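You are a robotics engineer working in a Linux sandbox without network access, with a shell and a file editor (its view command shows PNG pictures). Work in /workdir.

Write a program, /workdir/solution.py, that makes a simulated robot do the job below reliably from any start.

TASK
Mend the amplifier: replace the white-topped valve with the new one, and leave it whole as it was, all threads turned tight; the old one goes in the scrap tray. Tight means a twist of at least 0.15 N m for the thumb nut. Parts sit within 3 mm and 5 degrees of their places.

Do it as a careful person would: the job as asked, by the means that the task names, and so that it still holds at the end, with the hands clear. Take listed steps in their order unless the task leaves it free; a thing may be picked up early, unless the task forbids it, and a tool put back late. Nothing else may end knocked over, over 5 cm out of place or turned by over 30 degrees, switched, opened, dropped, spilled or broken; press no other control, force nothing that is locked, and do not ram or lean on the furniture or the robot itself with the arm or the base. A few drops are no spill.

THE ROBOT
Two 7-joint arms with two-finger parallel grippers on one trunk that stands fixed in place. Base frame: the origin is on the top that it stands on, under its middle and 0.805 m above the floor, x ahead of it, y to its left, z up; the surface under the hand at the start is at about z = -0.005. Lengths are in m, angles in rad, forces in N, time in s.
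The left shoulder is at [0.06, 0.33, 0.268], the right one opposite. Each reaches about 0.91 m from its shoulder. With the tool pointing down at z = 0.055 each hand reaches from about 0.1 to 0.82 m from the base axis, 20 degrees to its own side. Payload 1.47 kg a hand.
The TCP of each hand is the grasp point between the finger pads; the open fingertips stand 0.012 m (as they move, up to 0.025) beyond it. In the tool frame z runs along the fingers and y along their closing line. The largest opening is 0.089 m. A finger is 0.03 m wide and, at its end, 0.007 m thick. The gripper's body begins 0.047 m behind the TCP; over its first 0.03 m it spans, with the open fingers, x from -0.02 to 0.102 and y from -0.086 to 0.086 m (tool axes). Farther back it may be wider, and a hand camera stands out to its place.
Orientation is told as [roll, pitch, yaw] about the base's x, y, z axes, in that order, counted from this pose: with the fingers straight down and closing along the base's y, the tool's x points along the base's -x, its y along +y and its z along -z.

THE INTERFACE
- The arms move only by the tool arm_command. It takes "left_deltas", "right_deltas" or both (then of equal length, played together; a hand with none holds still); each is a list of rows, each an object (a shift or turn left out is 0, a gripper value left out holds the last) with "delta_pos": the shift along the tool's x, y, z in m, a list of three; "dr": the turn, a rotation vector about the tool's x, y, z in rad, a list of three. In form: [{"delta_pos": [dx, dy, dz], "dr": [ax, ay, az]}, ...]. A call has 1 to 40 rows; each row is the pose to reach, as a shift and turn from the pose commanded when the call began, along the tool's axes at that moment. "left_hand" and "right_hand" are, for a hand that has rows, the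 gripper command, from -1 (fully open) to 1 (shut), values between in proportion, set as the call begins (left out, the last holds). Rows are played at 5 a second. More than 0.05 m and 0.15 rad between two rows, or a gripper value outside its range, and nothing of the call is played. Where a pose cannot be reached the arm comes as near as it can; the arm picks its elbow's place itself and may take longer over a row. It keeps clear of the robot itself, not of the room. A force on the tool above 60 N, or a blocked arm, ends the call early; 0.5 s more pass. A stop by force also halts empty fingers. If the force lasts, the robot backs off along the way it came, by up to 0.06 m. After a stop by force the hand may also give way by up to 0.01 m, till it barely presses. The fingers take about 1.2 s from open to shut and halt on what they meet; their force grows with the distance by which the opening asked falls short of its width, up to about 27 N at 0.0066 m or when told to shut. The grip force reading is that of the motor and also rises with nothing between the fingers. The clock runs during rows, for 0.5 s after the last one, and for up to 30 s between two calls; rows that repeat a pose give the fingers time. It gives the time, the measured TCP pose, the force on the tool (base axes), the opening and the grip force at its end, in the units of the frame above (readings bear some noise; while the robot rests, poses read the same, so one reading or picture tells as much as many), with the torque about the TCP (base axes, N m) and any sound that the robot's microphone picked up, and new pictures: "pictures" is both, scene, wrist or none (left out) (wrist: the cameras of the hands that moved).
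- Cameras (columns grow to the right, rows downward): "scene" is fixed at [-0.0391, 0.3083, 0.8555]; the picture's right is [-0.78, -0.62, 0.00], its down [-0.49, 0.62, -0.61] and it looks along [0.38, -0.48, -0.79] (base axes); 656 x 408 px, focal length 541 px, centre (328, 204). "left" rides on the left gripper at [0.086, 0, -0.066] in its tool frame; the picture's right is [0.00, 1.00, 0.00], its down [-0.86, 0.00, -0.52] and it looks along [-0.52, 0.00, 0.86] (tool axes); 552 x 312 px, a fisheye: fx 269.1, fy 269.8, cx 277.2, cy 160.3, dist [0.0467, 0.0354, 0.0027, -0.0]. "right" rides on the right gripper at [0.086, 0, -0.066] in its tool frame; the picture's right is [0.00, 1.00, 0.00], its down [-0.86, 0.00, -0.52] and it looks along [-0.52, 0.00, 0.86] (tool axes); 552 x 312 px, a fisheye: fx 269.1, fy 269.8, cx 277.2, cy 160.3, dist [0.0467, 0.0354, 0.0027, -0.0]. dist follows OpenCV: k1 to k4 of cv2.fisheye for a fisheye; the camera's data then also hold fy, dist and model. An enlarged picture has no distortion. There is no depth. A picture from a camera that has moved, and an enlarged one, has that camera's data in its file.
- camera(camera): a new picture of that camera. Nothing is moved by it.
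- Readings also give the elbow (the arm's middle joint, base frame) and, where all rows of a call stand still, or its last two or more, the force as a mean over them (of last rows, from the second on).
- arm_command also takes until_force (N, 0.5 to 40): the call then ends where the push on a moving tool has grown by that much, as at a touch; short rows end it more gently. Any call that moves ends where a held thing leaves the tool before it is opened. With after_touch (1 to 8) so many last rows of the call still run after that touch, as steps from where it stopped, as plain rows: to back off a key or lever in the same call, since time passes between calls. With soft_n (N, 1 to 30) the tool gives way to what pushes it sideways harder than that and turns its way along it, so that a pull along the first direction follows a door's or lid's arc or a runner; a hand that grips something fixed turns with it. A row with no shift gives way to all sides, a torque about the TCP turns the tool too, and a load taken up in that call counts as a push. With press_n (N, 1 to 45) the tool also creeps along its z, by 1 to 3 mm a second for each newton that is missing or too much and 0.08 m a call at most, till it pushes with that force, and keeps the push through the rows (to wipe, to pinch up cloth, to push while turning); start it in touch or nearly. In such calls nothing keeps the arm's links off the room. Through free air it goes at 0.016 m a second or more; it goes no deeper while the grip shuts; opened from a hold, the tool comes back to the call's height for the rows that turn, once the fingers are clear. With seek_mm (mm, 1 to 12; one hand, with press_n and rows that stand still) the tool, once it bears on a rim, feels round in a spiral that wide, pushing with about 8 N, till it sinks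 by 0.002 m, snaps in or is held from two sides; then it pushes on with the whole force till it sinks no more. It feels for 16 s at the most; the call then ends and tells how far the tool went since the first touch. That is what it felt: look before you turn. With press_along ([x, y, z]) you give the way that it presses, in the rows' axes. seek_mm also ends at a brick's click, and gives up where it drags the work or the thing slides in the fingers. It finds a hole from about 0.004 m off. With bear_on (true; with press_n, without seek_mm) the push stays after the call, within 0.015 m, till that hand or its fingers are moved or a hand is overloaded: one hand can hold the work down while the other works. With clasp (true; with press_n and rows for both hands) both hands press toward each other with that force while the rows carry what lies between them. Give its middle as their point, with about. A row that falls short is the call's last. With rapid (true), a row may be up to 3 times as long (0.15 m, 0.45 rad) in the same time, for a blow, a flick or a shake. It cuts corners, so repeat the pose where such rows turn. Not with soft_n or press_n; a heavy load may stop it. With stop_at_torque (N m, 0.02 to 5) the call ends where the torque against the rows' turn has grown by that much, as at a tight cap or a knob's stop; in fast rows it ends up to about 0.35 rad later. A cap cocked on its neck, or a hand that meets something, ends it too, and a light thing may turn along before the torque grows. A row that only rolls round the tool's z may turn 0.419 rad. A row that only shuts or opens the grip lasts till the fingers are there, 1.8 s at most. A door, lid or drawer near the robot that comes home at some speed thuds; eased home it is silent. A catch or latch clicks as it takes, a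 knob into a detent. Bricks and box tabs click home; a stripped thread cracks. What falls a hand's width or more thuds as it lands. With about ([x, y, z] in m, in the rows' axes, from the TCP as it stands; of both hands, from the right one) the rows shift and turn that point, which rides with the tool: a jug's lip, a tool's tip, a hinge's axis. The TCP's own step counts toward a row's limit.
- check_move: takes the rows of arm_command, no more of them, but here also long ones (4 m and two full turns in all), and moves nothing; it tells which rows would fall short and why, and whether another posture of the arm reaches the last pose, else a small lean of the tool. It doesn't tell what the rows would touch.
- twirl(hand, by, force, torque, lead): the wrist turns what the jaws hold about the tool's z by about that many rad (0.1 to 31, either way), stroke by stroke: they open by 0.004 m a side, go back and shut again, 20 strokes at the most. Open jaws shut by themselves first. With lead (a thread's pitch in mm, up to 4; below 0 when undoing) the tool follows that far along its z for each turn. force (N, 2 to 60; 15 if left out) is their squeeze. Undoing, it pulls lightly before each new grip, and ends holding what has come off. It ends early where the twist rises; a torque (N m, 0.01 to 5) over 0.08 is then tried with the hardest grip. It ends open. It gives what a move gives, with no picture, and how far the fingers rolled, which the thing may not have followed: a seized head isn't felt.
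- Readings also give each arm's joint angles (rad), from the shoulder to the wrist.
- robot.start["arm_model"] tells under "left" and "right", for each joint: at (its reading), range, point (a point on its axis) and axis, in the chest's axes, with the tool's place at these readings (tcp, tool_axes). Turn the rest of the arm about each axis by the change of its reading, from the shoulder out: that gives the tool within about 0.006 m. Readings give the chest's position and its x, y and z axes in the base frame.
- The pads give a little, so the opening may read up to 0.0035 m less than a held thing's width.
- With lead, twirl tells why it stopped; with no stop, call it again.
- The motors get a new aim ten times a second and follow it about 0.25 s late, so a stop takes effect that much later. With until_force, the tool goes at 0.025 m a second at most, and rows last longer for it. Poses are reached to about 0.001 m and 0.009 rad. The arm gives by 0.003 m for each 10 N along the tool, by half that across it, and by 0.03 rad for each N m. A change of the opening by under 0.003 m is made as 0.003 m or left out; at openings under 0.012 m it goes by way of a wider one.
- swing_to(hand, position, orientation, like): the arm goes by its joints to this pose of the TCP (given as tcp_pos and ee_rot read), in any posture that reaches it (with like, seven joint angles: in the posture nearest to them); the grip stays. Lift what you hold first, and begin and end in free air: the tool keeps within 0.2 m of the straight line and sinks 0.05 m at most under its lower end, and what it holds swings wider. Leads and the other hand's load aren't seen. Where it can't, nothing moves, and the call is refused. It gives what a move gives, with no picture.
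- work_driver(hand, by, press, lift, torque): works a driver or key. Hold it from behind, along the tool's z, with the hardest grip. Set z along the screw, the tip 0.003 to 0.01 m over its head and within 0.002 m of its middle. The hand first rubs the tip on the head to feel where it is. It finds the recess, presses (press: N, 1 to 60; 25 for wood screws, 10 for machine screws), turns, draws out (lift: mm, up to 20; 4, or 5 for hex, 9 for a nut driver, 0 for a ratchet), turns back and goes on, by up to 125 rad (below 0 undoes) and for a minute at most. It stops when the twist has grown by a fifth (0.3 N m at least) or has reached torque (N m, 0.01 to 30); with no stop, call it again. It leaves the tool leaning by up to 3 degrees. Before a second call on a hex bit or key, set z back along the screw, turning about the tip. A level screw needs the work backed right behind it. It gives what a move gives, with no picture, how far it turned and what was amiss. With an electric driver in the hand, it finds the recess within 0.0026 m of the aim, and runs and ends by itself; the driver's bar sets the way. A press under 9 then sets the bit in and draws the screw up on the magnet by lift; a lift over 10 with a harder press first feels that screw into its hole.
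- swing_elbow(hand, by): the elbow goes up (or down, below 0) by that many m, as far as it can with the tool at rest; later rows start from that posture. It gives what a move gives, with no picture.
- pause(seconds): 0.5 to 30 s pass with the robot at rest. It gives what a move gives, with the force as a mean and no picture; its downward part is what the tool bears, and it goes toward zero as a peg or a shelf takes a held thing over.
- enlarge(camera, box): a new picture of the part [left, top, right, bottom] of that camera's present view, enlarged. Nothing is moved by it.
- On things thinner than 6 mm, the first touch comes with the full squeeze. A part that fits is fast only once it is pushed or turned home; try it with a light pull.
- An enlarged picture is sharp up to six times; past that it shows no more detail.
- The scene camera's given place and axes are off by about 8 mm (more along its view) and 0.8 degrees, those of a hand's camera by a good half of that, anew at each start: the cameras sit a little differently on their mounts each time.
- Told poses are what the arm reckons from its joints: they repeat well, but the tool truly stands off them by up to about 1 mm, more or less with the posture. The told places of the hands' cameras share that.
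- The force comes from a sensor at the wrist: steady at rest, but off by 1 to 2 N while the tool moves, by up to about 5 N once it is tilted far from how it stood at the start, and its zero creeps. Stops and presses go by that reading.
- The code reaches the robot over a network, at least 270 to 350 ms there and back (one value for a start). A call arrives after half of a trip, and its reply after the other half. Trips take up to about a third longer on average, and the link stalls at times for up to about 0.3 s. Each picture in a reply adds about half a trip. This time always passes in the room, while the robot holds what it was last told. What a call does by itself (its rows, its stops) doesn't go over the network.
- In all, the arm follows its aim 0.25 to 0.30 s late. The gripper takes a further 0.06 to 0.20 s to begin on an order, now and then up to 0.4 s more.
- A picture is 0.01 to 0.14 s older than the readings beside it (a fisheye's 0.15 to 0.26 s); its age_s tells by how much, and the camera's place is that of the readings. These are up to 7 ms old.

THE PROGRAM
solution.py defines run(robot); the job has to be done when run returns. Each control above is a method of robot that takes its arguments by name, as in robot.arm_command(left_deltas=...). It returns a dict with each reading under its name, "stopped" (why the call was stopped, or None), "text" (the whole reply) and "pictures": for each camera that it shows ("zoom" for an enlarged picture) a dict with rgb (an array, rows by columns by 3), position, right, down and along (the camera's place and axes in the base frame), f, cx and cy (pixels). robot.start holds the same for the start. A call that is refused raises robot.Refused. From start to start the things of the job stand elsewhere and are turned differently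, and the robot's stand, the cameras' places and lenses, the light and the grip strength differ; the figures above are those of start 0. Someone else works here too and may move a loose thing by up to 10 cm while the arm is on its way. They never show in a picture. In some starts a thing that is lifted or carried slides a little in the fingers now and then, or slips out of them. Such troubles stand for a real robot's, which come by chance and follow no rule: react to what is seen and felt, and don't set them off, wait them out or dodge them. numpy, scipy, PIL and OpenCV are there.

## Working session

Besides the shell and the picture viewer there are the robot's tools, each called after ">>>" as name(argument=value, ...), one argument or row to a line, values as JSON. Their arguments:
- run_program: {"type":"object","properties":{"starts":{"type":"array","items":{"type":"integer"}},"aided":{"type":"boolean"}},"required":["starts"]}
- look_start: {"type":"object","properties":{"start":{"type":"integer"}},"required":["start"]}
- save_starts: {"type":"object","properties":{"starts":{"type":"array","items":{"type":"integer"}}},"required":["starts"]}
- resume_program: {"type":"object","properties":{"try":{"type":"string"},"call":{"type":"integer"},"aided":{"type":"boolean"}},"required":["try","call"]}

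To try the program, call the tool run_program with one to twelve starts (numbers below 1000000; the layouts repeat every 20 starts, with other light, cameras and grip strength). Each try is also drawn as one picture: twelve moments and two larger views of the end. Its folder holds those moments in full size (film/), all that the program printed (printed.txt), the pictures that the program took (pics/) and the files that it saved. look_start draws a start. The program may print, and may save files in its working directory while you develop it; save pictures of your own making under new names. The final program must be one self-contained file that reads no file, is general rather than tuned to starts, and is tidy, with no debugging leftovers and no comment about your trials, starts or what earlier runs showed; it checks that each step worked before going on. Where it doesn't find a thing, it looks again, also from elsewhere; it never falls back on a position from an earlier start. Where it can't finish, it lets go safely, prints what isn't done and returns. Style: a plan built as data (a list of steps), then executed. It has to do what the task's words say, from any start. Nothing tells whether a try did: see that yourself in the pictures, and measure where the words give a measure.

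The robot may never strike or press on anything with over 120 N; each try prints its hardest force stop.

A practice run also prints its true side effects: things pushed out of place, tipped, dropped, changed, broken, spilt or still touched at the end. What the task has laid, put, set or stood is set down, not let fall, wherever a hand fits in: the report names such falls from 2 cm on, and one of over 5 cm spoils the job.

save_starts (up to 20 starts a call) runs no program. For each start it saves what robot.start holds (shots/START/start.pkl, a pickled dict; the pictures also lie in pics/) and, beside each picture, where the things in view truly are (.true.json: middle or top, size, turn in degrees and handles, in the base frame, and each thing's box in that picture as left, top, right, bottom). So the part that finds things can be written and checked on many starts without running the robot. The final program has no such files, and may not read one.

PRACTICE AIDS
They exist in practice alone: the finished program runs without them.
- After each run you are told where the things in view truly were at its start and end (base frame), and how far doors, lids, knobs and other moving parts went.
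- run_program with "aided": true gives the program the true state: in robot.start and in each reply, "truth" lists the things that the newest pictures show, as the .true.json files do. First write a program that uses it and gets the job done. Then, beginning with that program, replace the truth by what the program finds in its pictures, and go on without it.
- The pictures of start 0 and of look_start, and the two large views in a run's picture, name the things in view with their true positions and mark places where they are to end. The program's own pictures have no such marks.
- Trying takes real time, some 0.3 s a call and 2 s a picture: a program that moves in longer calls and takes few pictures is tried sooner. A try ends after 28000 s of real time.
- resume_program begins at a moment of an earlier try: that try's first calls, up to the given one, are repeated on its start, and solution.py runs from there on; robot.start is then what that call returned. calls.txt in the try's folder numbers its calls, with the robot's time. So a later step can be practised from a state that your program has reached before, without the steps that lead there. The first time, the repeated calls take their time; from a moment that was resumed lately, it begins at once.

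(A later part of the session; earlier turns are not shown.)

```bash
cd /workdir && cat w/p1_base.py w/p2_parts.py
```

```text
"""Mends the valve amplifier.

The left hand does the work and is guided by its own camera, which it first calibrates on a
thumb nut. The right hand holds the amplifier down while the old valve is pulled.

Poses are 4x4 matrices in the base frame. The amplifier's frame lies on the mat under the middle
of the cage, with x towards its back, y along the studs to the left and z up.
"""
from contextlib import suppress
from dataclasses import dataclass
from functools import partial
from itertools import product

import cv2
import numpy as np
from numpy.linalg import inv, norm
from scipy.interpolate import interp1d
from scipy.optimize import least_squares
from scipy.spatial.transform import Rotation


class Setback(Exception):
    """A step did not go as meant."""


def require(holds, complaint):
    if not holds:
        raise Setback(complaint)


# ---------------------------------------------------------------------------------- geometry

QUARTER = np.pi / 2
FLIP = np.diag([-1.0, 1.0, -1.0, 1.0])      # the tool pointing down, at yaw 0


def shift(x=0.0, y=0.0, z=0.0):
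    pose = np.eye(4)
    pose[:3, 3] = x, y, z
    return pose


def turn(x=0.0, y=0.0, z=0.0):
    pose = np.eye(4)
    pose[:3, :3] = Rotation.from_rotvec([x, y, z]).as_matrix()
    return pose


def nudge(six):
    return shift(*six[:3]) @ turn(*six[3:])


def origin(pose):
    return pose[:3, 3]


def rotvec(pose):
    return Rotation.from_matrix(pose[:3, :3]).as_rotvec()


def heading(pose):
    """The turn of a roughly upright frame about the vertical."""
    return np.arctan2(pose[1, 0] - pose[0, 1], pose[0, 0] + pose[1, 1])


def apply(pose, points):
    return np.asarray(points) @ pose[:3, :3].T + origin(pose)


def unit(vectors):
    return vectors / norm(vectors, axis=-1, keepdims=True)


def wrap(angle):
    return (angle + np.pi) % (2 * np.pi) - np.pi


def spread(extent, step):
    """Values from -extent over 0 to extent, at most a step apart."""
    return np.linspace(-extent, extent, 2 * int(np.ceil(extent / step)) + 1)


def at_height(pose, z):
    return shift(z=z - pose[2, 3]) @ pose


def level(pose, z):
    """The upright pose with the same place and heading, at that height."""
    return shift(*origin(pose)[:2], z) @ turn(z=heading(pose))


# An outline is an array of edge points, each row a position and the edge's direction there.

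def arc(radius, y=0.0, z=0.0, count=40, first=0.0, last=2 * np.pi):
    angle = first + (last - first) * (np.arange(count) + 0.5) / count
    cos, sin, zero = np.cos(angle), np.sin(angle), np.zeros(count)
    return np.stack([radius * cos, y + radius * sin, z + zero, -sin, cos, zero], 1)


def line(start, end, count=20):
    return np.c_[np.linspace(start, end, count), np.tile(unit(np.subtract(end, start)), (count, 1))]


def oblong(half_x, half_y, corner=0.005):
    return np.vstack(
        [line((x, corner - half_y, 0), (x, half_y - corner, 0), 50) for x in (-half_x, half_x)]
        + [line((corner - half_x, y, 0), (half_x - corner, y, 0)) for y in (-half_y, half_y)])


def lathe(profile, marks, lens, spacing):
    """The outline of a thing that is round about z, as a lens at that place sees it.

    The profile lists (z, radius) upwards; at the heights in marks an edge runs round it.
    """
    facing, spans, pieces = np.arctan2(lens[1], lens[0]), [], []
    for (z0, r0), (z1, r1) in zip(profile, profile[1:]):
        grazing = (r0 + (r1 - r0) / (z1 - z0) * (lens[2] - z0)) / (norm(lens[:2]) + 1e-9)
        spans.append(np.arccos(np.clip(grazing, -1, 1)))
        for angle in (facing - spans[-1], facing + spans[-1]) if abs(grazing) < 1 else ():
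            ends = [(r * np.cos(angle), r * np.sin(angle), z) for z, r in ((z0, r0), (z1, r1))]
            pieces.append(line(*ends, int(np.hypot(z1 - z0, r1 - r0) * np.sin(spans[-1]) / spacing)))
    for (z, radius), below, above in zip(profile[1:], spans, spans[1:]):
        first, last = 0 if z in marks else min(below, above), max(below, above)
        pieces += [arc(radius, 0, z, int(radius * (last - first) / spacing),
                       facing + side * first, facing + side * last) for side in (-1, 1)]
    return np.vstack(pieces)


# ----------------------------------------------------------------------- the parts' measures

STUD_Y = 0.082                              # the studs stand this far to either side
SOCKETS_Y = (-0.044, 0.0, 0.044)
CHASSIS_TOP, SOCKET_TOP, BAR_TOP, CAGE_TOP, STUD_TOP, NUT_TOP = (
    0.043, 0.051, 0.119, 0.134, 0.145, 0.147)
LEVELS = (0, CHASSIS_TOP, 0.095, CAGE_TOP)  # of what a loose thing may come to lie on
CLEAR = 0.17                                # over the mat, for all that passes over the amplifier
MAT_Z, MAT_BACK, MAT_LEFT, BENCH = 0.004, 0.114, 0.36, -0.009
TRAY_FLOOR, TRAY_RIM = 0.004, 0.025
STAND = (-0.035, -0.195, 0.02)              # the top of a wooden ring on the mat
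PITCH = 0.001
GRILLE = shift(-0.027, 0, -0.0455) @ turn(y=-QUARTER)   # the cage's side, in the frame of its top
PINCH = 0.0505                              # from the cage's end to the far side of its fourth slat

# A valve's frame is in its middle, with y towards its top.
VALVE_RADIUS, PIN_LENGTH, FOOT, BAND, DOME = 0.0105, 0.007, -0.03, (-0.018, -0.011), 0.012
VALVE_PROFILE = [(-0.029, 0.0104), (BAND[0], 0.0105), (BAND[1], 0.0105), (DOME, 0.0104),
                 (0.021, 0.0103), (0.026, 0.0068), (0.0285, 0.0018), (0.033, 0.0012)]
STUD_PROFILE = [(-0.008, 0.003), (-0.001, 0.003), (0.0, 0.002), (1e-6, 0.0)]
NUT_PROFILE = [(-0.013001, 0.0), (-0.013, 0.006), (-0.009001, 0.006), (-0.009, 0.012),
               (0.0, 0.012), (1e-6, 0.0032), (2e-6, 0.0)]

# What the hand has to keep off, as (x, y, half x, half y, top, rounding) in the amplifier's frame.
SHELF = (0.425, 0, 0.2, 1, 1, 0)
FIXTURES = [
    (0.03, 0, 0.07, 0.125, CHASSIS_TOP, 0),
    (0.072, -0.074, 0.017, 0.027, 0.091, 0), (0.072, -0.074, 0.026, 0.018, 0.082, 0),  # transformers
    (0.072, 0.066, 0.017, 0.036, 0.108, 0), (0.072, 0.066, 0.026, 0.026, 0.098, 0),
    (0.072, -0.006, 0, 0, 0.1, 0.0145),                                                # capacitor
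    *((0, y, 0, 0, STUD_TOP, 0.005) for y in (-STUD_Y, STUD_Y)),
    *((0, y, 0, 0, 0.112, VALVE_RADIUS) for y in SOCKETS_Y),
    (*STAND[:2], 0, 0, STAND[2], 0.02),
    SHELF, (0.39, 0, 0.2, 1, 0.11, 0)]                                                 # and what is under it
TRAY_WALLS = ([(x, 0, 0.002, 0.048, 0, 0) for x in (-0.053, 0.053)]
              + [(0, y, 0.053, 0.002, 0, 0) for y in (-0.048, 0.048)])


def round_edges(profile, marks, spacing, tilt, lens):
    """The outline of a round thing that is tipped about x."""
    tipped = turn(x=tilt)
    outline = lathe(profile, marks, apply(inv(tipped), lens), spacing)
    return np.c_[apply(tipped, outline[:, :3]), apply(tipped, outline[:, 3:])]


stud_edges = partial(round_edges, STUD_PROFILE, [0.0], 0.0003, 0)
valve_edges = partial(round_edges, VALVE_PROFILE, [*BAND, DOME], 0.001, -QUARTER)
nut_edges = partial(round_edges, NUT_PROFILE, [z for z, _ in NUT_PROFILE], 0.001)


def plate_edges(half_x, half_y, radius, z=0.0):
    """A plate with a circle at each stud."""
    return np.vstack([oblong(half_x, half_y), arc(radius, STUD_Y, z), arc(radius, -STUD_Y, z)])


def grille_edges():
    """A side of the cage: its rim, the rails between the slats, and the slats."""
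    return np.vstack(
        [oblong(0.0455, 0.097)]
        + [line((x, -0.092, 0), (x, 0.092, 0), 48) for x in (-0.0335, 0.0255)]
        + [line((-0.03, y + edge, 0), (0.022, y + edge, 0), 3)
           for y in np.linspace(-0.084, 0.084, 15) for edge in (-0.0015, 0.0015)])


@dataclass(eq=False)
class Shape:
    """What a thing looks like, and how it is looked for."""
    edges: object                           # its outline, or what gives that for a lens' place
    half: tuple                             # of its extent in x and y
    twist: float                            # how far it turns either way until it looks the same
    hint: float                             # the share of its outline that is worth a closer look
    proof: float                            # the share that has to be seen from close by
    hidden: float = 0.0                     # how much of that the fingers may hide
    cell: float = 0.0005                    # the grain at which it is matched
    reds: tuple = ()                        # (point, how much red there speaks for it) pairs
    hold: float = 0.0                       # the y at which it is best held
    height: float = 0.0                     # of its frame over what it lies on

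    def outline(self, view, pose):
        return self.edges(origin(inv(pose) @ view.camera)) if callable(self.edges) else self.edges


NUT = Shape(np.vstack([arc(0.012, count=60), arc(0.0032)]),
            (0.012, 0.012), 0, 0.6, 0.7, 0.2, 0.0003, height=0.013)
UPTURNED_NUT = Shape(np.vstack([arc(0.012, z=-0.004), arc(0.006, count=60), arc(0.0032, count=20)]),
                     NUT.half, 0, 0.6, 0.6, 0.12, 0.0003, hold=-0.0093, height=0.013)
NUTS = [UPTURNED_NUT, NUT]
TIPPED_NUTS = [Shape(partial(nut_edges, tilt), NUT.half, np.pi, 0.55, 0.72, cell=0.0003, height=height)
               for tilt, height in ((0.59, 0.0142), (QUARTER, 0.012))]
STUD = Shape(stud_edges, (0.005, 0.005), 0, 0.5, 0.5, cell=0.0002)
CAGE = Shape(plate_edges(0.027, 0.097, 0.0039), (0.027, 0.097), QUARTER, 0.45, 0.68, 0.18, height=0.091)
FALLEN_CAGE = Shape(grille_edges(), (0.0455, 0.097), np.pi, 0.48, 0.8, height=0.054)
CAGES = [CAGE, FALLEN_CAGE]
BAR = Shape(plate_edges(0.011, 0.09, 0.0035), (0.011, 0.09), QUARTER, 0.5, 0.68, height=0.008)
VALVE = Shape(valve_edges, (VALVE_RADIUS, 0.036), np.pi, 0.48, 0.68, 0.22, height=VALVE_RADIUS, reds=(
    ((0, np.mean(BAND), VALVE_RADIUS), 0.3), ((0, 0.002, 0.007), -0.15), ((0, -0.027, 0.005), -0.15)))
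TRAY = Shape(oblong(0.055, 0.05, 0.012), (0.055, 0.05), QUARTER, 0.45, 0.45, height=TRAY_RIM)
CLOSED_TOP = Shape(plate_edges(0.027, 0.097, 0.012, NUT_TOP - CAGE_TOP), (0.027, 0.097), 0.5, 0.4, 0.4)


def guises(shape):
    """The ways in which a thing of that shape may lie, in groups that look alike from afar."""
    if shape in NUTS + TIPPED_NUTS:
        return [NUTS, *([tipped] for tipped in TIPPED_NUTS)]
    return [[FALLEN_CAGE], [CAGE]] if shape in CAGES else [[shape]]


@dataclass(eq=False)
class Part:
    """A loose thing. Its frame is in the middle of its top, unless it is a valve."""
    name: str
    shape: Shape
    grip: float = 0.0                       # of the TCP over its top
    seat: np.ndarray = None                 # where it belongs, in the amplifier's frame
    parking: np.ndarray = None              # where it waits, likewise
    way: tuple = ()                         # where it passes from the one to the other
    lying: np.ndarray = None                # where it was last known to be, while it is off
    lost: bool = False
    breadth: float = None                   # as seen from above, while it may lie on any side
    swapped: bool = False                   # whether its frame has come to lie in it end for end

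    def locate(self, pose):
        """Notes a new pose for it; it is taken to have turned by less than a quarter."""
        self.swapped ^= self.lying is not None and pose[:3, 1] @ self.lying[:3, 1] < 0
        self.lying = pose

    @property
    def width(self):
        return 2 * self.shape.half[0]

    @property
    def height(self):
        return self.shape.height

    @property
    def rough(self):
        return self.breadth is not None

    @property
    def blocks(self):
        top = VALVE_RADIUS if self.shape is VALVE else 0
        return TRAY_WALLS if self.shape is TRAY else [(0, 0, *self.shape.half, top, 0)]

    @property
    def footprint(self):
        """What it covers where it lies, as rows of x, y, z and a radius."""
        half_x, half_y = self.shape.half
        return np.array([(0, y, -self.height, half_x) for y in spread(half_y - half_x / 2, half_x)])


def list_parts():
    crosswise, ready = turn(z=QUARTER), shift(0.02, 0.26)
    over_left_stud = shift(0, STUD_Y, CLEAR + 0.013)
    end_first = (shift(z=CLEAR + 0.091), shift(0, 0.48, CLEAR + 0.091) @ turn(z=0.3))
    return {part.name: part for part in (
        Part('left nut', NUT, 0.015, seat=shift(0, STUD_Y, NUT_TOP),
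             parking=shift(0.09, 0.28), way=(over_left_stud,)),
        Part('right nut', NUT, 0.015, seat=shift(0, -STUD_Y, NUT_TOP),
             parking=shift(0.09, 0.24), way=(over_left_stud,)),
        Part('cage', CAGE, -0.003, seat=shift(z=CAGE_TOP),
             parking=shift(-0.01, 0.57) @ crosswise, way=end_first),
        Part('bar', BAR, 0.018, seat=shift(z=BAR_TOP),
             parking=shift(0.02, 0.34) @ crosswise, way=(shift(z=CLEAR + 0.008) @ turn(z=0.8),)),
        Part('old valve', VALVE, parking=ready),
        Part('new valve', VALVE, parking=ready),
        Part('scrap tray', TRAY))}
```

```bash
cd /workdir && cat w/p3_vision.py
```

```text
# ------------------------------------------------------------------------------------ seeing

def sample(image, pixels):
    pixels = pixels.astype(np.float32)
    return cv2.remap(image, pixels[..., 0], pixels[..., 1], cv2.INTER_LINEAR,
                     borderMode=cv2.BORDER_REPLICATE)


def told_pose(picture):
    pose = shift(*picture['position'])
    pose[:3, :3] = np.array([picture['right'], picture['down'], picture['along']]).T
    return pose


def is_red(rgb, share=0.48):
    return (rgb[..., 1] < share * rgb[..., 0]) & (rgb[..., 2] < (share + 0.14) * rgb[..., 0])


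def hue_and_purity(rgb):
    hsv = cv2.cvtColor(np.float32(rgb).reshape(-1, 1, 3), cv2.COLOR_RGB2HSV).reshape(np.shape(rgb))
    return np.radians(hsv[..., 0]), hsv[..., 1]


class View:
    """An enlarged picture of the hand's camera."""

    def __init__(self, eye, picture):
        self.eye = eye
        self.tool = told_pose(picture) @ inv(eye.MOUNT)
        self.rgb = np.asarray(picture['rgb'], np.float32)
        self.focal = picture['f']
        self.centre = np.array([picture['cx'], picture['cy']]) - 0.5

    @property
    def camera(self):
        return self.eye.camera_at(self.tool)

    def project(self, points):
        local = apply(inv(self.camera), points)
        return self.centre + self.focal * local[..., :2] / np.maximum(local[..., 2:], 1e-4)

    def shows(self, pixels, margin=2):
        size = np.array(self.rgb.shape[1::-1])
        return np.all((pixels > margin) & (pixels < size - 1 - margin), -1)

    def onto(self, plane, points):
        """Where the rays through these points meet the xy plane of a pose, in that frame."""
        lens, points = origin(inv(plane) @ self.camera), apply(inv(plane), points)
        return lens + (points - lens) * (lens[2] / (lens[2] - points[..., 2:]))

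    def flatten(self, plane, half, cell):
        """The picture as it lies in the xy plane of a pose, and which cells it covers."""
        x, y = np.meshgrid(*[np.arange(-n, n + 1) * cell for n in half])
        pixels = self.project(apply(plane, np.stack([x, y, 0 * x], -1)))
        blur = max(0.8, 0.4 * cell * self.focal / norm(origin(plane) - origin(self.camera)))
        return sample(cv2.GaussianBlur(self.rgb, (0, 0), blur), pixels), self.shows(pixels)

    def colour(self, pose, half):
        """The prevailing colour in a square round a pose."""
        return np.median(self.flatten(pose, (8, 8), half / 8)[0], axis=(0, 1))

    def shows_hole(self, pose):
        middle, *beside = [self.colour(pose @ shift(y=y), 0.002).sum() for y in (0, -0.009, 0.009)]
        return middle < 0.6 * min(beside)

    def patches(self, tint):
        """The rim of each large patch that has that tint, as points on the rays to it."""
        hue, purity = hue_and_purity(cv2.GaussianBlur(self.rgb, (0, 0), 1))
        mask = np.uint8((abs(wrap(hue - tint[0])) < 0.11) & (purity > 0.65 * tint[1]))
        rims = [rim[:, 0] for rim in cv2.findContours(mask, cv2.RETR_EXTERNAL, cv2.CHAIN_APPROX_NONE)[0]
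                if cv2.contourArea(rim) > 150]
        return [apply(self.camera, np.c_[(rim - self.centre) / self.focal, np.ones(len(rim))])
                for rim in rims]

    def streaks(self, plane, tint):
        """The poses of the long, narrow patches of a tint as they lie in the xy plane of a pose."""
        for rim in sorted(self.patches(tint), key=len, reverse=True):
            middle, size, degrees = cv2.minAreaRect(np.float32(self.onto(plane, rim)[:, :2]))
            if 0.06 < max(size) < 0.4 and min(size) < 0.4 * max(size) and norm(middle) < 0.25:
                angle = np.radians(degrees) + QUARTER * (size[0] > size[1])
                yield plane @ shift(*middle) @ turn(z=wrap(2 * angle) / 2)

    def slide(self, shape, guess, reach, cell, taken):
        """Slides a shape in its plane to where the edges run its way; gives score and pose."""
        outline = shape.outline(self, guess)
        points = self.onto(guess, apply(guess, outline[:, :3]))
        way = unit(self.onto(guess, apply(guess, outline[:, :3] + 1e-4 * outline[:, 3:])) - points)
        cells = np.round(points[:, :2] / cell).astype(int)
        half, spare = np.abs(cells).max(0), int(reach / cell)
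        kernel = np.zeros((2 * half[1] + 1, 2 * half[0] + 1, 2), np.float32)
        np.add.at(kernel, tuple((cells + half).T[::-1]),
                  np.c_[way[:, 1] ** 2 - way[:, 0] ** 2, -2 * way[:, 0] * way[:, 1]] / len(way))
        flat, covered = self.flatten(guess, half + spare, cell)
        dy, dx = np.gradient(cv2.GaussianBlur(np.log(flat + 25), (0, 0), 1), axis=(0, 1))
        xx, yy, xy = (dx * dx).sum(2), (dy * dy).sum(2), (dx * dy).sum(2)
        field = np.dstack([xx - yy, 2 * xy]) * (covered / (xx + yy + 0.03 ** 2))[..., None]
        scores = cv2.matchTemplate(field.astype(np.float32), kernel, cv2.TM_CCORR)
        for point, weight in shape.reds:
            x, y = np.clip(self.onto(guess, apply(guess, point))[:2] / cell + half, 0, 2 * half).astype(int)
            scores += weight * is_red(flat[y:y + 2 * spare + 1, x:x + 2 * spare + 1])
        for place in taken:
            spot = (self.onto(guess, origin(place))[:2] / cell + spare).astype(int).tolist()
            cv2.circle(scores, spot, int(np.clip(max(shape.half), 0.02, 0.036) / cell), 0, -1)
        _, score, _, best = cv2.minMaxLoc(scores)
        return score, guess @ shift(*(np.array(best) - spare) * cell)

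    def match(self, shape, guess, reach, twist=0.0, depth=0.0, tilt=0.0, taken=()):
        """The best score and pose of a shape, so far shifted, turned, raised and tipped at most.

        It is not looked for at places that are taken.
        """
        cell = shape.cell * (1 + 15 * reach + 5 * tilt)
        share = 2 * cell / max(shape.half)
        lens = origin(inv(guess) @ self.camera)
        guesses = [guess @ shift(*lens * rise / lens[2]) @ turn(z=angle) @ turn(x=tip)
                   for rise in spread(depth, share * lens[2])
                   for angle in spread(min(twist, shape.twist), share)
                   for tip in spread(tilt, share * lens[2] / max(shape.half))]
        return max((self.slide(shape, each, reach, cell, taken) for each in guesses),
                   key=lambda hit: hit[0])

    def trace(self, outline, pose, reach):
        """The edge next to each point of an outline: its pixel, its normal and its weight."""
        pixels = self.project(apply(pose, outline[:, :3]))
        way = unit(self.project(apply(pose, outline[:, :3] + 1e-4 * outline[:, 3:])) - pixels)
        normal = way[:, ::-1] * [1, -1]
        steps = np.arange(-reach - 1, reach + 1.01, 0.5)
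        across = steps[None, :, None] * normal[:, None]
        profile = np.mean([sample(self.rgb, (pixels + k * way)[:, None] + across)
                           for k in range(-3, 4)], 0)
        slope, steps = norm(profile[:, 4:] - profile[:, :-4], axis=2), steps[2:-2]
        best = (slope * np.exp(-0.5 * (steps / reach) ** 2)).argmax(1)
        peak = slope[np.arange(len(best)), best]
        mass = np.maximum(slope - 0.6 * peak[:, None], 1e-9) * (abs(steps - steps[best, None]) <= 2)
        offset = (mass * steps).sum(1) / mass.sum(1)
        contrast = peak / (norm(profile.mean(1), axis=1) + 40)
        weight = np.clip(contrast / 0.05 - 0.4, 0, 1) * self.shows(pixels, reach)
        return pixels + offset[:, None] * normal, normal, weight

    def gaps(self, outline, pose, edges):
        """How many pixels each point of an outline lies off its traced edge."""
        return ((self.project(apply(pose, outline[:, :3])) - edges[0]) * edges[1]).sum(1)

    def support(self, outline, pose):
        """The share of an outline that lies on edges."""
        edges = self.trace(outline, pose, 3)
        return np.mean(edges[2] * (abs(self.gaps(outline, pose, edges)) < 1.5))


def fit(sights, guess, slack, reaches=(8, 4, 2.5)):
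    """Draws a pose onto the edges in (view, outline) pairs; slack is its six-fold leeway."""
    slack, six = np.maximum(slack, 1e-6), np.zeros(6)
    for reach in reaches:
        traces = [view.trace(outline, guess @ nudge(six * slack), reach) for view, outline in sights]

        def misfit(trial):
            pose = guess @ nudge(trial * slack)
            gaps = np.concatenate([edges[2] * view.gaps(outline, pose, edges)
                                   for (view, outline), edges in zip(sights, traces)])
            return np.r_[gaps / np.sqrt(1 + (2 * gaps / reach) ** 2), 3 * trial]

        six = least_squares(misfit, six, max_nfev=20).x
    return guess @ nudge(six * slack)


def fit_bar(views, tint, guess):
    """Fits the bar into the patches of its tint, whichever side of it is up.

    Gives the share of its outline that agrees, the pose of its top, and its breadth from above.
    """
    rims = [np.vstack([np.empty((0, 3)), *view.patches(tint)])[::4] for view in views]
    lenses = np.repeat([origin(view.camera) for view in views], [len(rim) for rim in rims], axis=0)
    rays = np.vstack(rims) - lenses

    def box(values):
        middle = guess @ shift(*values[:3]) @ turn(z=values[3]) @ turn(x=values[4])
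        half_height = np.interp(values[5], (0.008, 0.02), (0.007, 0.003))
        return middle, np.array([values[5] / 2, BAR.half[1], half_height])

    def misses(values):
        """How far each ray passes outside the box."""
        middle, half = box(values)
        normals = unit(np.cross((rays @ middle[:3, :3])[:, None], np.eye(3)))
        return (abs((normals * apply(inv(middle), lenses)[:, None]).sum(2)) - abs(normals) @ half).max(1)

    def refine(pitch):
        values = np.array([0, 0, 0, 0, pitch, 0.015])
        for scale in (0.012, 0.004, 0.0012):
            values = least_squares(misses, values, loss='arctan', f_scale=scale,
                                   x_scale=[1, 1, 1, 10, 10, 0.3], max_nfev=30).x
        middle, half = box(values)
        corners = apply(middle, list(product(*zip(-half, half))))
        length = sum(cv2.arcLength(cv2.convexHull(np.float32(view.project(corners))), True) for view in views)
        agreement = 4 * np.sum(abs(misses(values)) < 0.001) / max(length, 2 * len(rays))
        return agreement, middle @ shift(z=half[2]), values[5]

    overlay([(view, BAR.edges) for view in views], max(map(refine, spread(0.5, 0.25)), key=lambda hit: hit[0])[1])  #D
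    return max(map(refine, spread(0.5, 0.25)), key=lambda hit: hit[0])


class Eye:
    """The camera on a hand, with what is known of how it truly sits."""
    MOUNT = shift(0.0868, -0.0012, -0.065) @ turn(-0.4258, -0.4258, 1.5284)

    def __init__(self, robot, arm):
        self.robot, self.arm = robot, arm
        self.lens = robot.start['pictures'][arm.side]
        self.error = np.zeros(6)            # of the camera on its mount
        self.sag = np.zeros(2)              # of the hand, about the base's x and y
        self.view = None                    # the latest

    def true_tool(self, tool):
        return tool @ turn(*tool[:2, :3].T @ self.sag)

    def camera_at(self, tool):
        return self.true_tool(tool) @ self.MOUNT @ nudge(self.error)

    def look(self, pose, half_x, half_y):
        """An enlarged picture that covers an oblong in the xy plane of a pose."""
        corners = [(x, y, 0) for x in (-half_x, half_x) for y in (-half_y, half_y)]
        rays = apply(inv(self.camera_at(self.arm.tool)) @ pose, corners)
        off_axis = np.arctan2(norm(rays[:, :2], axis=1), rays[:, 2])
        radius = self.lens['f'] * off_axis * np.polyval([*self.lens['dist'][::-1], 1], off_axis ** 2)
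        pixels = unit(rays[:, :2]) * radius[:, None] + [self.lens['cx'], self.lens['cy']]
        height, width = self.lens['rgb'].shape[:2]
        u, v = np.clip((pixels.min(0) + pixels.max(0)) / 2, 8, [width - 8, height - 8])
        half = np.clip(1.15 * np.abs(pixels - [u, v]).max(), width / 12, width / 2.5)
        u, rise = np.clip(u, half, width - half), min(half / 2, v, height - v)
        box = [int(u - half), int(v - rise), int(u + half), int(v + rise)]
        self.view = View(self, self.robot.enlarge(camera=self.arm.side, box=box)['pictures']['zoom'])
        return self.view

    def see(self, shape, guess, reach, twist=0.0, depth=0.0, tilt=0.0, gripped=False, loose=False):
        """The exact pose of a shape that is close to a guess, or None if it is not there."""
        view = self.look(guess, *np.add(shape.half, reach))
        propped = 0.1 * (loose and shape in CAGES)      # a cage may rest on something with one edge
        slack = [reach, reach, depth, tilt + propped, tilt / 10 + propped, min(twist, shape.twist)]
        starts = [view.match(shape, guess, reach, twist, *leeway)[1] for leeway in {(0, 0), (depth, tilt)}]
        if shape is STUD:                               # one rim of its chamfer may be taken for the other
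            starts += [guess @ shift(x, y) for x, y in product(spread(0.0006, 0.0006), repeat=2)]
        hits = []
        for pose in starts:
            outline = shape.outline(view, pose)
            pose = fit([(view, outline)], pose, slack, (4, 2.5) if shape is STUD else (8, 4, 2.5))
            hits.append((view.support(outline, pose), pose))
        support, pose = max(hits, key=lambda hit: hit[0])
        overlay([(view, shape.outline(view, pose))], pose)  #D
        note('see', shape.half, support, (origin(inv(guess) @ pose) * 1000).round(2), (rotvec(inv(guess) @ pose) * 1000).round(), origin(pose))  #D
        return pose if support > shape.proof - gripped * shape.hidden else None

    def calibrate(self, sightings, tops, felt_z):
        """Finds the camera's true seat and the tops of the nuts from (nut, view, edges) sightings.

        Pictures can't tell the height of the camera from that of the nuts, so the first nut's
        height comes from a touch.
        """
        def misfit(values):
            self.error, self.sag = values[:6], values[6:8]
            tops = values[8:].reshape(2, 3)
            gaps = [edges[2] * view.gaps(NUT.edges, shift(*tops[nut]), edges)
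                    * norm(origin(view.camera) - tops[nut]) / view.focal
                    for nut, view, edges in sightings]
            return 1000 * np.concatenate(gaps + [[10 * (tops[0, 2] - felt_z)], 0.1 * values[3:8]])

        best = least_squares(misfit, np.r_[np.zeros(8), origin(tops[0]), origin(tops[1])], x_scale=1e-3,
                             loss='soft_l1', f_scale=0.5).x
        scatter = np.mean(np.abs(misfit(best)))
        note('calibration', best * 1000, scatter)  #D
        require(scatter < 0.4, 'the views of the nuts do not agree')
        return best[8:].reshape(2, 3)
```

```bash
cd /workdir && cat w/p4_arm.py; cat w/dev.py; cat w/ed.py w/off.py w/t_fall.py | head -150
```

```text
# ------------------------------------------------------------------------------------ moving

WIDEST = 0.0888
NEAREST, FARTHEST = 0.265, 0.62             # from the shoulder, for the upright hand at ease
GIVE = 0.00025                              # m for each newton that the arm pushes with, at the least
WRIST = 0.27                                # behind the TCP
FINGERTIP = 0.0243                          # beyond the TCP, with the fingers nearly shut


def hand_balls(width):
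    """The hand with that opening, as rows of x, y, z in the tool's frame and a radius."""
    balls = [(0.05, 0, -0.09, 0.025), (0, 0, -WRIST, 0.08)]
    balls += [(0, 0, z, 0.045) for z in np.linspace(-0.11, -0.21, 4)]
    for side in (-1, 1):
        balls += [(x, side * (width / 2 + radius), z, radius)
                  for x in np.linspace(-0.0115, 0.0115, 5)
                  for z, radius in ((0.021, 0.0035), (0.016, 0.004), (0.01, 0.005), (0.002, 0.006),
                                    (-0.01, 0.007))]
        balls += [(0, side * (width / 2 + 0.022), -0.036, 0.017),
                  (0, side * (width / 4 + 0.036), -0.062, 0.019),
                  (0.083, side * 0.012, -0.081, 0.019), (0.101, side * 0.012, -0.071, 0.02)]
    return np.array(balls)


def clearance(pose, balls, blocks):
    """How far balls at a pose keep off (frame, block) pairs; a block is laid out as in FIXTURES."""
    least = np.inf
    for frame, (x, y, half_x, half_y, top, rounding) in blocks:
        local = apply(inv(frame) @ pose, balls[:, :3]) - [x, y, top]
        beyond = np.abs(local[:, :2]) - [half_x, half_y]
        aside = norm(np.maximum(beyond, 0), axis=1) + np.minimum(beyond.max(1), 0) - rounding
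        away = norm(np.maximum([aside, local[:, 2]], 0), axis=0) + np.clip(aside, local[:, 2], 0)
        least = min(least, (away - balls[:, 3]).min())
    return least


class Arm:
    """One arm with its gripper and its latest readings."""

    def __init__(self, robot, side):
        self.robot, self.side = robot, side
        self.sense = 1 if side == 'left' else -1        # the arms are mirror images
        self.shoulder = np.add(robot.start['chest position'],
                               robot.start['arm_model'][side]['point'][0])
        self.read(robot.start)
        self.aim = self.tool

    def read(self, reply):
        def value(name):
            return np.array(reply[f'{self.side}_{name}'])

        attitude = Rotation.from_euler('xyz', value('ee_rot')).as_rotvec()
        self.tool = shift(*value('tcp_pos')) @ turn(*attitude) @ FLIP
        self.force, self.torque, self.joints = value('ft_force'), value('ft_torque'), value('joint angles')
        self.width = float(value('width'))
        self.text, self.stopped = reply['text'], reply['stopped']

    def polar(self, pose):
        """A tool pose as reach, bearing, height, wrist turn and tilt, all about the shoulder."""
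        x, y, _ = origin(pose) - self.shoulder
        bearing, yaw = np.arctan2(y, x), heading(pose @ FLIP)
        tilt = rotvec(pose @ FLIP @ turn(z=-yaw))
        wound = 0.2 * self.sense * self.joints[6]       # a half turn counts to the wrist's present side
        wrist = wound + wrap(yaw - bearing - np.pi - wound)
        return np.array([np.hypot(x, y), bearing, pose[2, 3], wrist, *tilt[:2]])

    def from_polar(self, reach, bearing, height, wrist, tilt_x=0.0, tilt_y=0.0):
        x, y = self.shoulder[:2] + reach * np.array([np.cos(bearing), np.sin(bearing)])
        return shift(x, y, height) @ turn(tilt_x, tilt_y) @ turn(z=wrist + bearing + np.pi) @ FLIP

    def with_wrist(self, pose, wrist):
        """The upright tool pose at the same place with that turn of the wrist."""
        return self.from_polar(*self.polar(pose)[:3], wrist)

    def route(self, poses, step=0.04, swing=0.13):
        """Rows of poses that lead straight on, but round the shoulder and short of the wrist's limit."""
        path = []
        for start, end in zip([self.aim, *poses], poses):
            fine = np.linspace(self.polar(start), self.polar(end), 100)
            x, y, _ = (np.linspace(origin(start), origin(end), 100) - self.shoulder).T
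            fine[:, 0] = np.maximum(np.hypot(x, y), np.minimum(fine[:, 0], NEAREST))
            fine[:, 1] = np.arctan2(y, x)
            reach, bearing, height, wrist, *tilt = np.diff(fine, axis=0).T
            length = norm([reach, bearing * fine[1:, 0], height], axis=0)
            angle = abs(wrist + bearing) + norm(tilt, axis=0)
            count = np.r_[0, np.cumsum(np.maximum(length / step, angle / swing) + 1e-9)]
            marks = np.linspace(0, count[-1], max(1, int(count[-1] + 0.99)) + 1)[1:]
            path += [self.from_polar(*row) for row in interp1d(count, fine, axis=0)(marks)]
        return path

    def rows(self, path):
        """A path as shifts and turns from the present aim; a turn goes on past a half turn."""
        rows, last = [], np.zeros(3)
        for move in inv(self.aim) @ path:
            angle = rotvec(move)
            last = angle if norm(angle - last) < np.pi else angle - 2 * np.pi * unit(angle)
            rows.append({'delta_pos': origin(move).tolist(), 'dr': last.tolist()})
        return {f'{self.side}_deltas': rows}

    def can_reach(self, *poses):
        reply = self.robot.check_move(**self.rows(self.route(poses, 0.1, 0.35)))
        note('check', reply['text'][:200])  #D
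        return 'every row is in reach' in reply['text']

    def play(self, path, width=None, **manner):
        """Follows a path; tells whether it was stopped on the way."""
        if width is not None:
            manner[f'{self.side}_hand'] = float(np.clip(1 - 2 * width / WIDEST, -1, 1))
        for first in range(0, len(path), 40):
            piece = path[first:first + 40]
            self.read(self.robot.arm_command(**self.rows(piece), **manner))
            short = 'out of reach' in self.text
            track(self, piece[-1], manner)  #D
            self.aim = self.tool if self.stopped or short or 'press_n' in manner else piece[-1]
            require(not short, f'the {self.side} arm could not reach')
            require('left the tool' not in (self.stopped or ''), 'what was held slipped out')
            if self.stopped:
                return True
        return False

    def move(self, *poses, step=0.04, width=None):
        path = self.route(poses, step)
        require(not self.play(path + path[-1:], width), f'the arm was stopped: {self.stopped}')

    def travel(self, pose, height, width=None):
        """Goes up to a height, across and down to a pose, and feels its way once it is low."""
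        up, over, low = [at_height(end, max(z, end[2, 3]))
                         for end, z in ((self.aim, height), (pose, height), (pose, height - 0.055))]
        self.move(up, over, low, width=width)
        if low[2, 3] > pose[2, 3]:
            require(not self.feel(pose, 6, 0.005), 'something stood in the way')
            self.rest()

    def swing(self, pose, flare=0.0):
        """Goes to a pose by the joints, if there is a way; the elbow ends up, or that far outwards."""
        bearing, wrist = self.sense * self.polar(pose)[[1, 3]]
        like = np.array([-bearing, -0.5, 0, 2.4, 0, 1.2, wrist]) + flare * np.array([0, -0.3, 1, 0, 1, 0, 0])
        attitude = Rotation.from_rotvec(rotvec(pose @ FLIP)).as_euler('xyz')
        note('swing from', self.joints)  #D
        with suppress(self.robot.Refused):
            self.read(self.robot.swing_to(hand=self.side, position=origin(pose).tolist(),
                                          orientation=attitude.tolist(), like=like.tolist()))
            track(self, pose, {'swing': flare})  #D
            self.aim = self.tool if self.stopped else pose
            require(not self.stopped, f'the arm was stopped: {self.stopped}')

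    def raise_elbow(self):
        with suppress(self.robot.Refused):
            self.read(self.robot.swing_elbow(hand=self.side, by=0.25))
            track(self, self.aim, {'elbow': 1})  #D
            require(not self.stopped, f'the arm was stopped: {self.stopped}')

    def settle(self, pose, points=((0, 0, 0),)):
        """Goes to a pose and trims it until these points of the tool stand over their places."""
        self.move(pose, step=0.02)
        for enough in np.linspace(0.0003, 0.0006, 7):
            if norm((apply(pose, points) - apply(self.tool, points))[:, :2], axis=1).max() < enough:
                break
            miss = inv(self.tool) @ at_height(pose, self.tool[2, 3])
            self.play([self.aim @ nudge(0.6 * np.r_[origin(miss), rotvec(miss)])] * 2)

    def feel(self, pose, force, step=0.002):
        """Goes towards a pose until the push has grown by that force; tells whether it has."""
        return self.play(self.route([pose], step), until_force=force)

    def lower(self, depth, force, step=0.002):
        return self.feel(shift(z=-depth) @ self.aim, force, step)

    def lift(self, height, step=0.02):
        self.move(shift(z=height) @ self.aim, step=step)

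    def press(self, force, **manner):
        """Pushes straight down with that force; tells whether it was stopped."""
        return self.play([self.aim] * 8, press_n=force, press_along=(-self.aim[2, :3]).tolist(), **manner)

    def back_off(self, height, outwards=0.0):
        """Rises with care after a push, which leaves the arm's own aim unknown until it is free."""
        free = shift(*outwards * unit(origin(self.aim)[:2] - self.shoulder[:2]), height) @ self.aim
        caught = height > 0 and self.feel(free, float(np.clip(self.force[2] + 12, 4, 40)), 0.005)
        self.rest()
        self.aim = self.tool
        return not caught

    def roll(self, angle, rise, width=None, step=0.41, **manner):
        """Sets the fingers, then turns the upright tool anticlockwise while it rises."""
        shares = np.linspace(0, 1, int(np.ceil(abs(angle) / step)) + 1)[1:]
        path = [shift(z=rise * share) @ self.aim @ turn(z=-angle * share) for share in shares]
        return self.play([self.aim] * (0 if width is None else 4) + path, width, **manner)

    def grip(self, width):
        self.play([self.aim], width)

    def rest(self):
        self.read(self.robot.pause(seconds=0.5))



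# ======== development harness
import pickle, time, traceback, base64
np.set_printoptions(precision=4, suppress=True, linewidth=200)
_N = [0]; _LOG = []; _OUT = open(OUTDIR + 'notes.txt', 'w'); _CLOCK = [0]
def note(*a):
    print(f'[{_N[0]} {_CLOCK[0]}]', *[round(float(x), 4) if isinstance(x, (float, np.floating)) else x for x in a], file=_OUT, flush=True)
def track(arm, goal, manner):
    known = ('clock', 'left_', 'right_', 'chest', 'left joints allow', 'right joints allow', 'stops so far')
    extra = [l[:230] for l in arm.text.split('\n') if not l.startswith(known)]
    note('   .', arm.side[0], origin(arm.tool), 'e', ((origin(arm.tool) - origin(goal)) * 1000).round(1), (rotvec(arm.tool @ inv(goal)) * 1000).round(), 'w', arm.width, 'F', arm.force, 'T', arm.torque,
         'q', np.round(_LOG[-1][2].get(arm.side + '_joint angles'), 1), {k: v for k, v in manner.items() if 'hand' not in k} or '', extra or '')
_OV = [0]
def overlay(sights, pose):
    for view, outline in sights:
        im = np.clip(255 * (view.rgb / 255) ** 0.7, 0, 255).astype(np.uint8)[..., ::-1].copy()
        for u in view.project(apply(pose, outline[:, :3])):
            if np.abs(u).max() < 2000: cv2.circle(im, tuple(np.round(u).astype(int).tolist()), 1, (0, 255, 0), -1)
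        _OV[0] += 1
        cv2.putText(im, f'{_N[0]}', (5, 25), 0, 0.8, (0, 255, 255), 2)
        cv2.imwrite(OUTDIR + f'ov_{_N[0]:04d}_{_OV[0]:03d}.jpg', im)
def _state(job):
    d = {k: v for k, v in vars(job).items() if k not in ('robot', 'arm', 'helper', 'eye', 'parts', 'load')}
    return dict(job=d, parts={n: p.lying for n, p in job.parts.items()}, flags={n: (p.lost, p.breadth) for n, p in job.parts.items()}, eye=(job.eye.error, job.eye.sag), aims=(job.arm.aim, job.helper.aim), call=_N[0], start=_START[0])
_STATES = {}; _START = [None]; _GO = [RESUME is None]
def checkpoint(job, number, aim):
    if not _GO[0]:
        if aim != RESUME[0]: return False
        _GO[0] = True; s = pickle.loads(base64.b64decode(RESUME[1]))
        vars(job).update(s['job']); job.eye.error, job.eye.sag = s['eye']; job.arm.aim, job.helper.aim = s['aims']
        for n, p in s['parts'].items(): job.parts[n].lying = p
        for n, p in s.get('flags', {}).items(): job.parts[n].lost, job.parts[n].breadth = p
        if s.get('lost'):
            job.arm.aim = job.arm.tool; p = job.parts[s['lost']]; p.lying, p.lost = job.arm.tool @ inv(ACROSS), True; job.recover()
    if number in SKIP: return False
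    _STATES[aim] = pickle.loads(pickle.dumps(_state(job))); pickle.dump(_STATES, open(OUTDIR + 'states.pkl', 'wb'))
    note('=====', aim)
    if STOP and aim in STOP: raise SystemExit
    return True
class _Rec:
    def __init__(s, robot):
        s._r = robot; s._t = time.time() + BUDGET; s.start = dict(robot.start); s.Refused = robot.Refused
        if RESUME:
            old = pickle.loads(base64.b64decode(RESUME[1])); _N[0] = old['call']; _START[0] = old['start']
            s.start['arm_model'] = old['start']['arm_model']; s.start.setdefault('chest position', old['start']['chest position'])
            s.start['pictures'] = {'left': dict(old['start']['lens'], rgb=np.zeros((312, 552, 3)))}
            if 'left_tcp_pos' not in s.start: s.start.update({k: v for k, v in s.pause(seconds=0.5).items() if k != 'pictures'})
        else:
            _START[0] = {'arm_model': s.start['arm_model'], 'chest position': s.start['chest position'], 'lens': {k: v for k, v in s.start['pictures']['left'].items() if k != 'rgb'}}
        _LOG.append(('start', {}, s._slim(s.start)))
    def _slim(s, r):
        r = dict(r); r['pictures'] = {c: {k: v for k, v in p.items() if k != 'rgb'} for c, p in (r.get('pictures') or {}).items()}; r['n'] = _N[0]; return r
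    def __getattr__(s, name):
        def call(**kw):
            if _N[0] > 2500 or time.time() > s._t: raise SystemError('budget')
            r = getattr(s._r, name)(**kw); _N[0] += 1; _CLOCK[0] = r.get('clock', _CLOCK[0])
            _LOG.append((name, {k: v for k, v in kw.items() if 'deltas' not in k}, s._slim(r)))
            return r
        return call
_run = run
def run(robot):
    global RESUME
    t = time.time()
    if RESUME: RESUME = RESUME[min(RESUME, key=lambda c: abs(c - robot.start['clock']))]
    try: _run(_Rec(robot))
    except SystemExit: pass
    except Exception: print(traceback.format_exc()[-900:]); note(traceback.format_exc())
    pickle.dump(_LOG, open(OUTDIR + 'log.pkl', 'wb')); print('calls', _N[0], 'clock', _CLOCK[0], 'wall', round(time.time() - t), 'cpu', round(time.process_time()))

# ---- test drops: DROP = {part name: [which carried travel]}, LEAVE: do not recover
_travel = Job.travel; _DROPPED = {}
class _Left(Exception): pass
def _report(job, name):
    r = job.eye.robot.camera(camera='left')
    key = {'cage': 'valve cage', 'bar': 'keeper', 'old valve': 'white', 'new valve': 'new valve'}.get(name, 'nut')
    for t in r.get('truth') or []:
        if key in t['name']: note('DROP', name, 'amp frame', apply(inv(job.amp), t['centre']).round(3), t.get('yaw'), 'tilt', t.get('tilt'), t.get('foot_top_z'))
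def _dropping(job, pose, width=None):
    part = job.load
    if part and apart(pose, job.arm.aim) > 0.05:
        _DROPPED[part.name] = _DROPPED.get(part.name, 0) + 1
        seed = int(abs(job.eye.error[0]) * 1e9) % 100003 + SALT
        plan = DROP[seed % len(DROP)] if DROP else {}
        if plan.get(part.name) == _DROPPED[part.name]:
            rng = np.random.default_rng(seed + len(part.name))
            height = job.free_z(job.arm.aim, pose)
            up, over = [shift(z=max(0, height - end[2, 3])) @ end for end in (job.arm.aim, pose)]
            path = job.arm.route([up, over], 0.01, 0.05); share = rng.uniform(*SHARE); share = share if apart(pose, job.amp) > 0.12 else 1 - share
            job.arm.play(path[:1 + int(share * len(path))]); job.arm.grip(WIDEST); job.eye.robot.pause(seconds=2)
            note('DROP', part.name, 'share', share, 'at', origin(inv(job.amp) @ job.arm.tool).round(3))
            here = job.arm.aim; job.arm.lift(0.07); _report(job, part.name)
            if LEAVE: raise _Left
            job.arm.move(shift(z=0.03) @ here); job.arm.grip(0)
            raise Setback('test drop')
    _travel(job, pose, width)
Job.travel = _dropping
_attempt = attempt
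def attempt(robot, aim, *actions):
    try: return _attempt(robot, aim, *actions)
    except _Left:
        job = actions[-1].args[0]; job.load.lying = job.amp @ job.load.parking; job.load = None; job.take_stock = lambda: None
        return True
def sub(f,a,b):
    s=open(f).read(); assert s.count(a)==1,(f,a,s.count(a)); open(f,'w').write(s.replace(a,b))
def between(f,a,b,new):
    s=open(f).read(); i=s.index(a); j=s.index(b,i); open(f,'w').write(s[:i]+new+s[j:])
P1,P2,P3,P4,P5=['/workdir/w/'+x for x in ('p1_base.py','p2_parts.py','p3_vision.py','p4_arm.py','p5_job.py')]
"""offline access to a run: M = module, views by call number"""
import sys,os,pickle,types,numpy as np,cv2
sys.path.insert(0,'/workdir/w')
from data import sheet
import build
from PIL import Image
os.makedirs('/tmp/o',exist_ok=True); os.system('rm -f /tmp/o/*')
M=types.ModuleType('M'); sys.modules['M']=M; exec(compile(build.dev(outdir='/tmp/o/'),'dev','exec'),M.__dict__)
globals().update({k:v for k,v in vars(M).items() if not k.startswith('__')})
class Run:
    def __init__(s,name):
        s.name=name; s.dir=f'/workdir/runs/{name}/'; s.log=pickle.load(open(s.dir+'log.pkl','rb')); s.states=pickle.load(open(s.dir+'states.pkl','rb'))
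        s.by={r['n']:(n,k,r) for n,k,r in s.log}; s.n0=s.log[0][2]['n']
        last=list(s.states.values())[-1]; s.eye=Eye.__new__(Eye); s.eye.error,s.eye.sag=last['eye']; s.amp=last['job']['amp']
        s.zooms=[r['n'] for n,k,r in s.log if n=='enlarge']
        s.files=dict(zip(s.zooms,sorted([f for f in os.listdir(s.dir+'pics') if f.endswith('zoom.png')],key=lambda f:int(f.split('_')[0]))[-len(s.zooms):]))
    def view(s,n):
        M._N[0]=n
        return View(s.eye,dict(s.by[n][2]['pictures']['zoom'],rgb=np.array(Image.open(s.dir+'pics/'+s.files[n]).convert('RGB'))))
    def step(s,aim):
        ks=list(s.states); a=s.states[aim]['call']; i=ks.index(aim); b=s.states[ks[i+1]]['call'] if i+1<len(ks) else 1e9
        return [n for n in s.zooms if a<n<=b]
    def truth(s,n,name): return [t for t in s.by[n][2].get('truth') or [] if name in t['name']]
def bright(im): return np.clip(255*(np.asarray(im,float)/255)**0.65,0,255).astype(np.uint8)
def grid(view,plane,half,cell,every):
    im,cov=view.flatten(plane,(np.array(half)/cell).astype(int),cell); im=bright(im*cov[...,None]); h,w=im.shape[:2]; k=every/cell; o=im.copy()
    for i in range(-int(w/2/k),int(w/2/k)+1): cv2.line(o,(int(w//2+i*k),0),(int(w//2+i*k),h),(0,255,0) if i%5 else (255,255,0),1)
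    for i in range(-int(h/2/k),int(h/2/k)+1): cv2.line(o,(0,int(h//2+i*k)),(w,int(h//2+i*k)),(0,255,0) if i%5 else (255,255,0),1)
    return (0.75*im+0.25*o).astype(np.uint8)
def ovs(d='/tmp/o/',sel=None):
    return [cv2.imread(d+f)[...,::-1] for f in sorted(os.listdir(d)) if f.startswith('ov_') and (sel is None or sel(int(f[3:7])))]
from off import *
import json,glob
def raw(f,eye=None):
    if eye is None: eye=Eye.__new__(Eye); eye.error,eye.sag=np.zeros(6),np.zeros(2)
    return View(eye,dict(json.load(open(f[:-3]+'json')),rgb=np.array(Image.open(f).convert('RGB'))))
if __name__=='__main__':
    vs=[raw(f) for f in sorted(glob.glob('/workdir/runs/038_start304/pics/*_zoom.png'))]
    def edges(p):
        hx,x0,x1,pitch,w=p
        return np.vstack([oblong(hx,0.097)]+[line((x0+0.003,k*pitch+s*w,0),(x1-0.003,k*pitch+s*w,0),6) for k in range(-7,8) for s in (-1,1)]+[line((x,-7.5*pitch,0),(x,7.5*pitch,0),16) for x in (x0,x1)])
    p=np.array([0.0455,-0.0335,0.0255,0.012,0.0015]); pose=shift(0.372,0.68,0.047)@turn(z=QUARTER)
    pose=fit([(v,oblong(0.0455,0.097)) for v in vs],pose,[0.01,0.01,0.01,0.05,0.05,0.05],(12,8,4,2.5)); print(origin(pose),rotvec(pose))
    ims=[]
    for v in (vs[0],vs[2],vs[4]):
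        q=fit([(v,oblong(0.0455,0.097))],pose,[0.01,0.01,0.01,0.05,0.05,0.05]); ims.append(grid(v,q,(0.06,0.11),0.0002,0.006)); print(origin(q),v.support(edges(p),q))
    cv2.imwrite('a.png',np.hstack(ims)[...,::-1])
```

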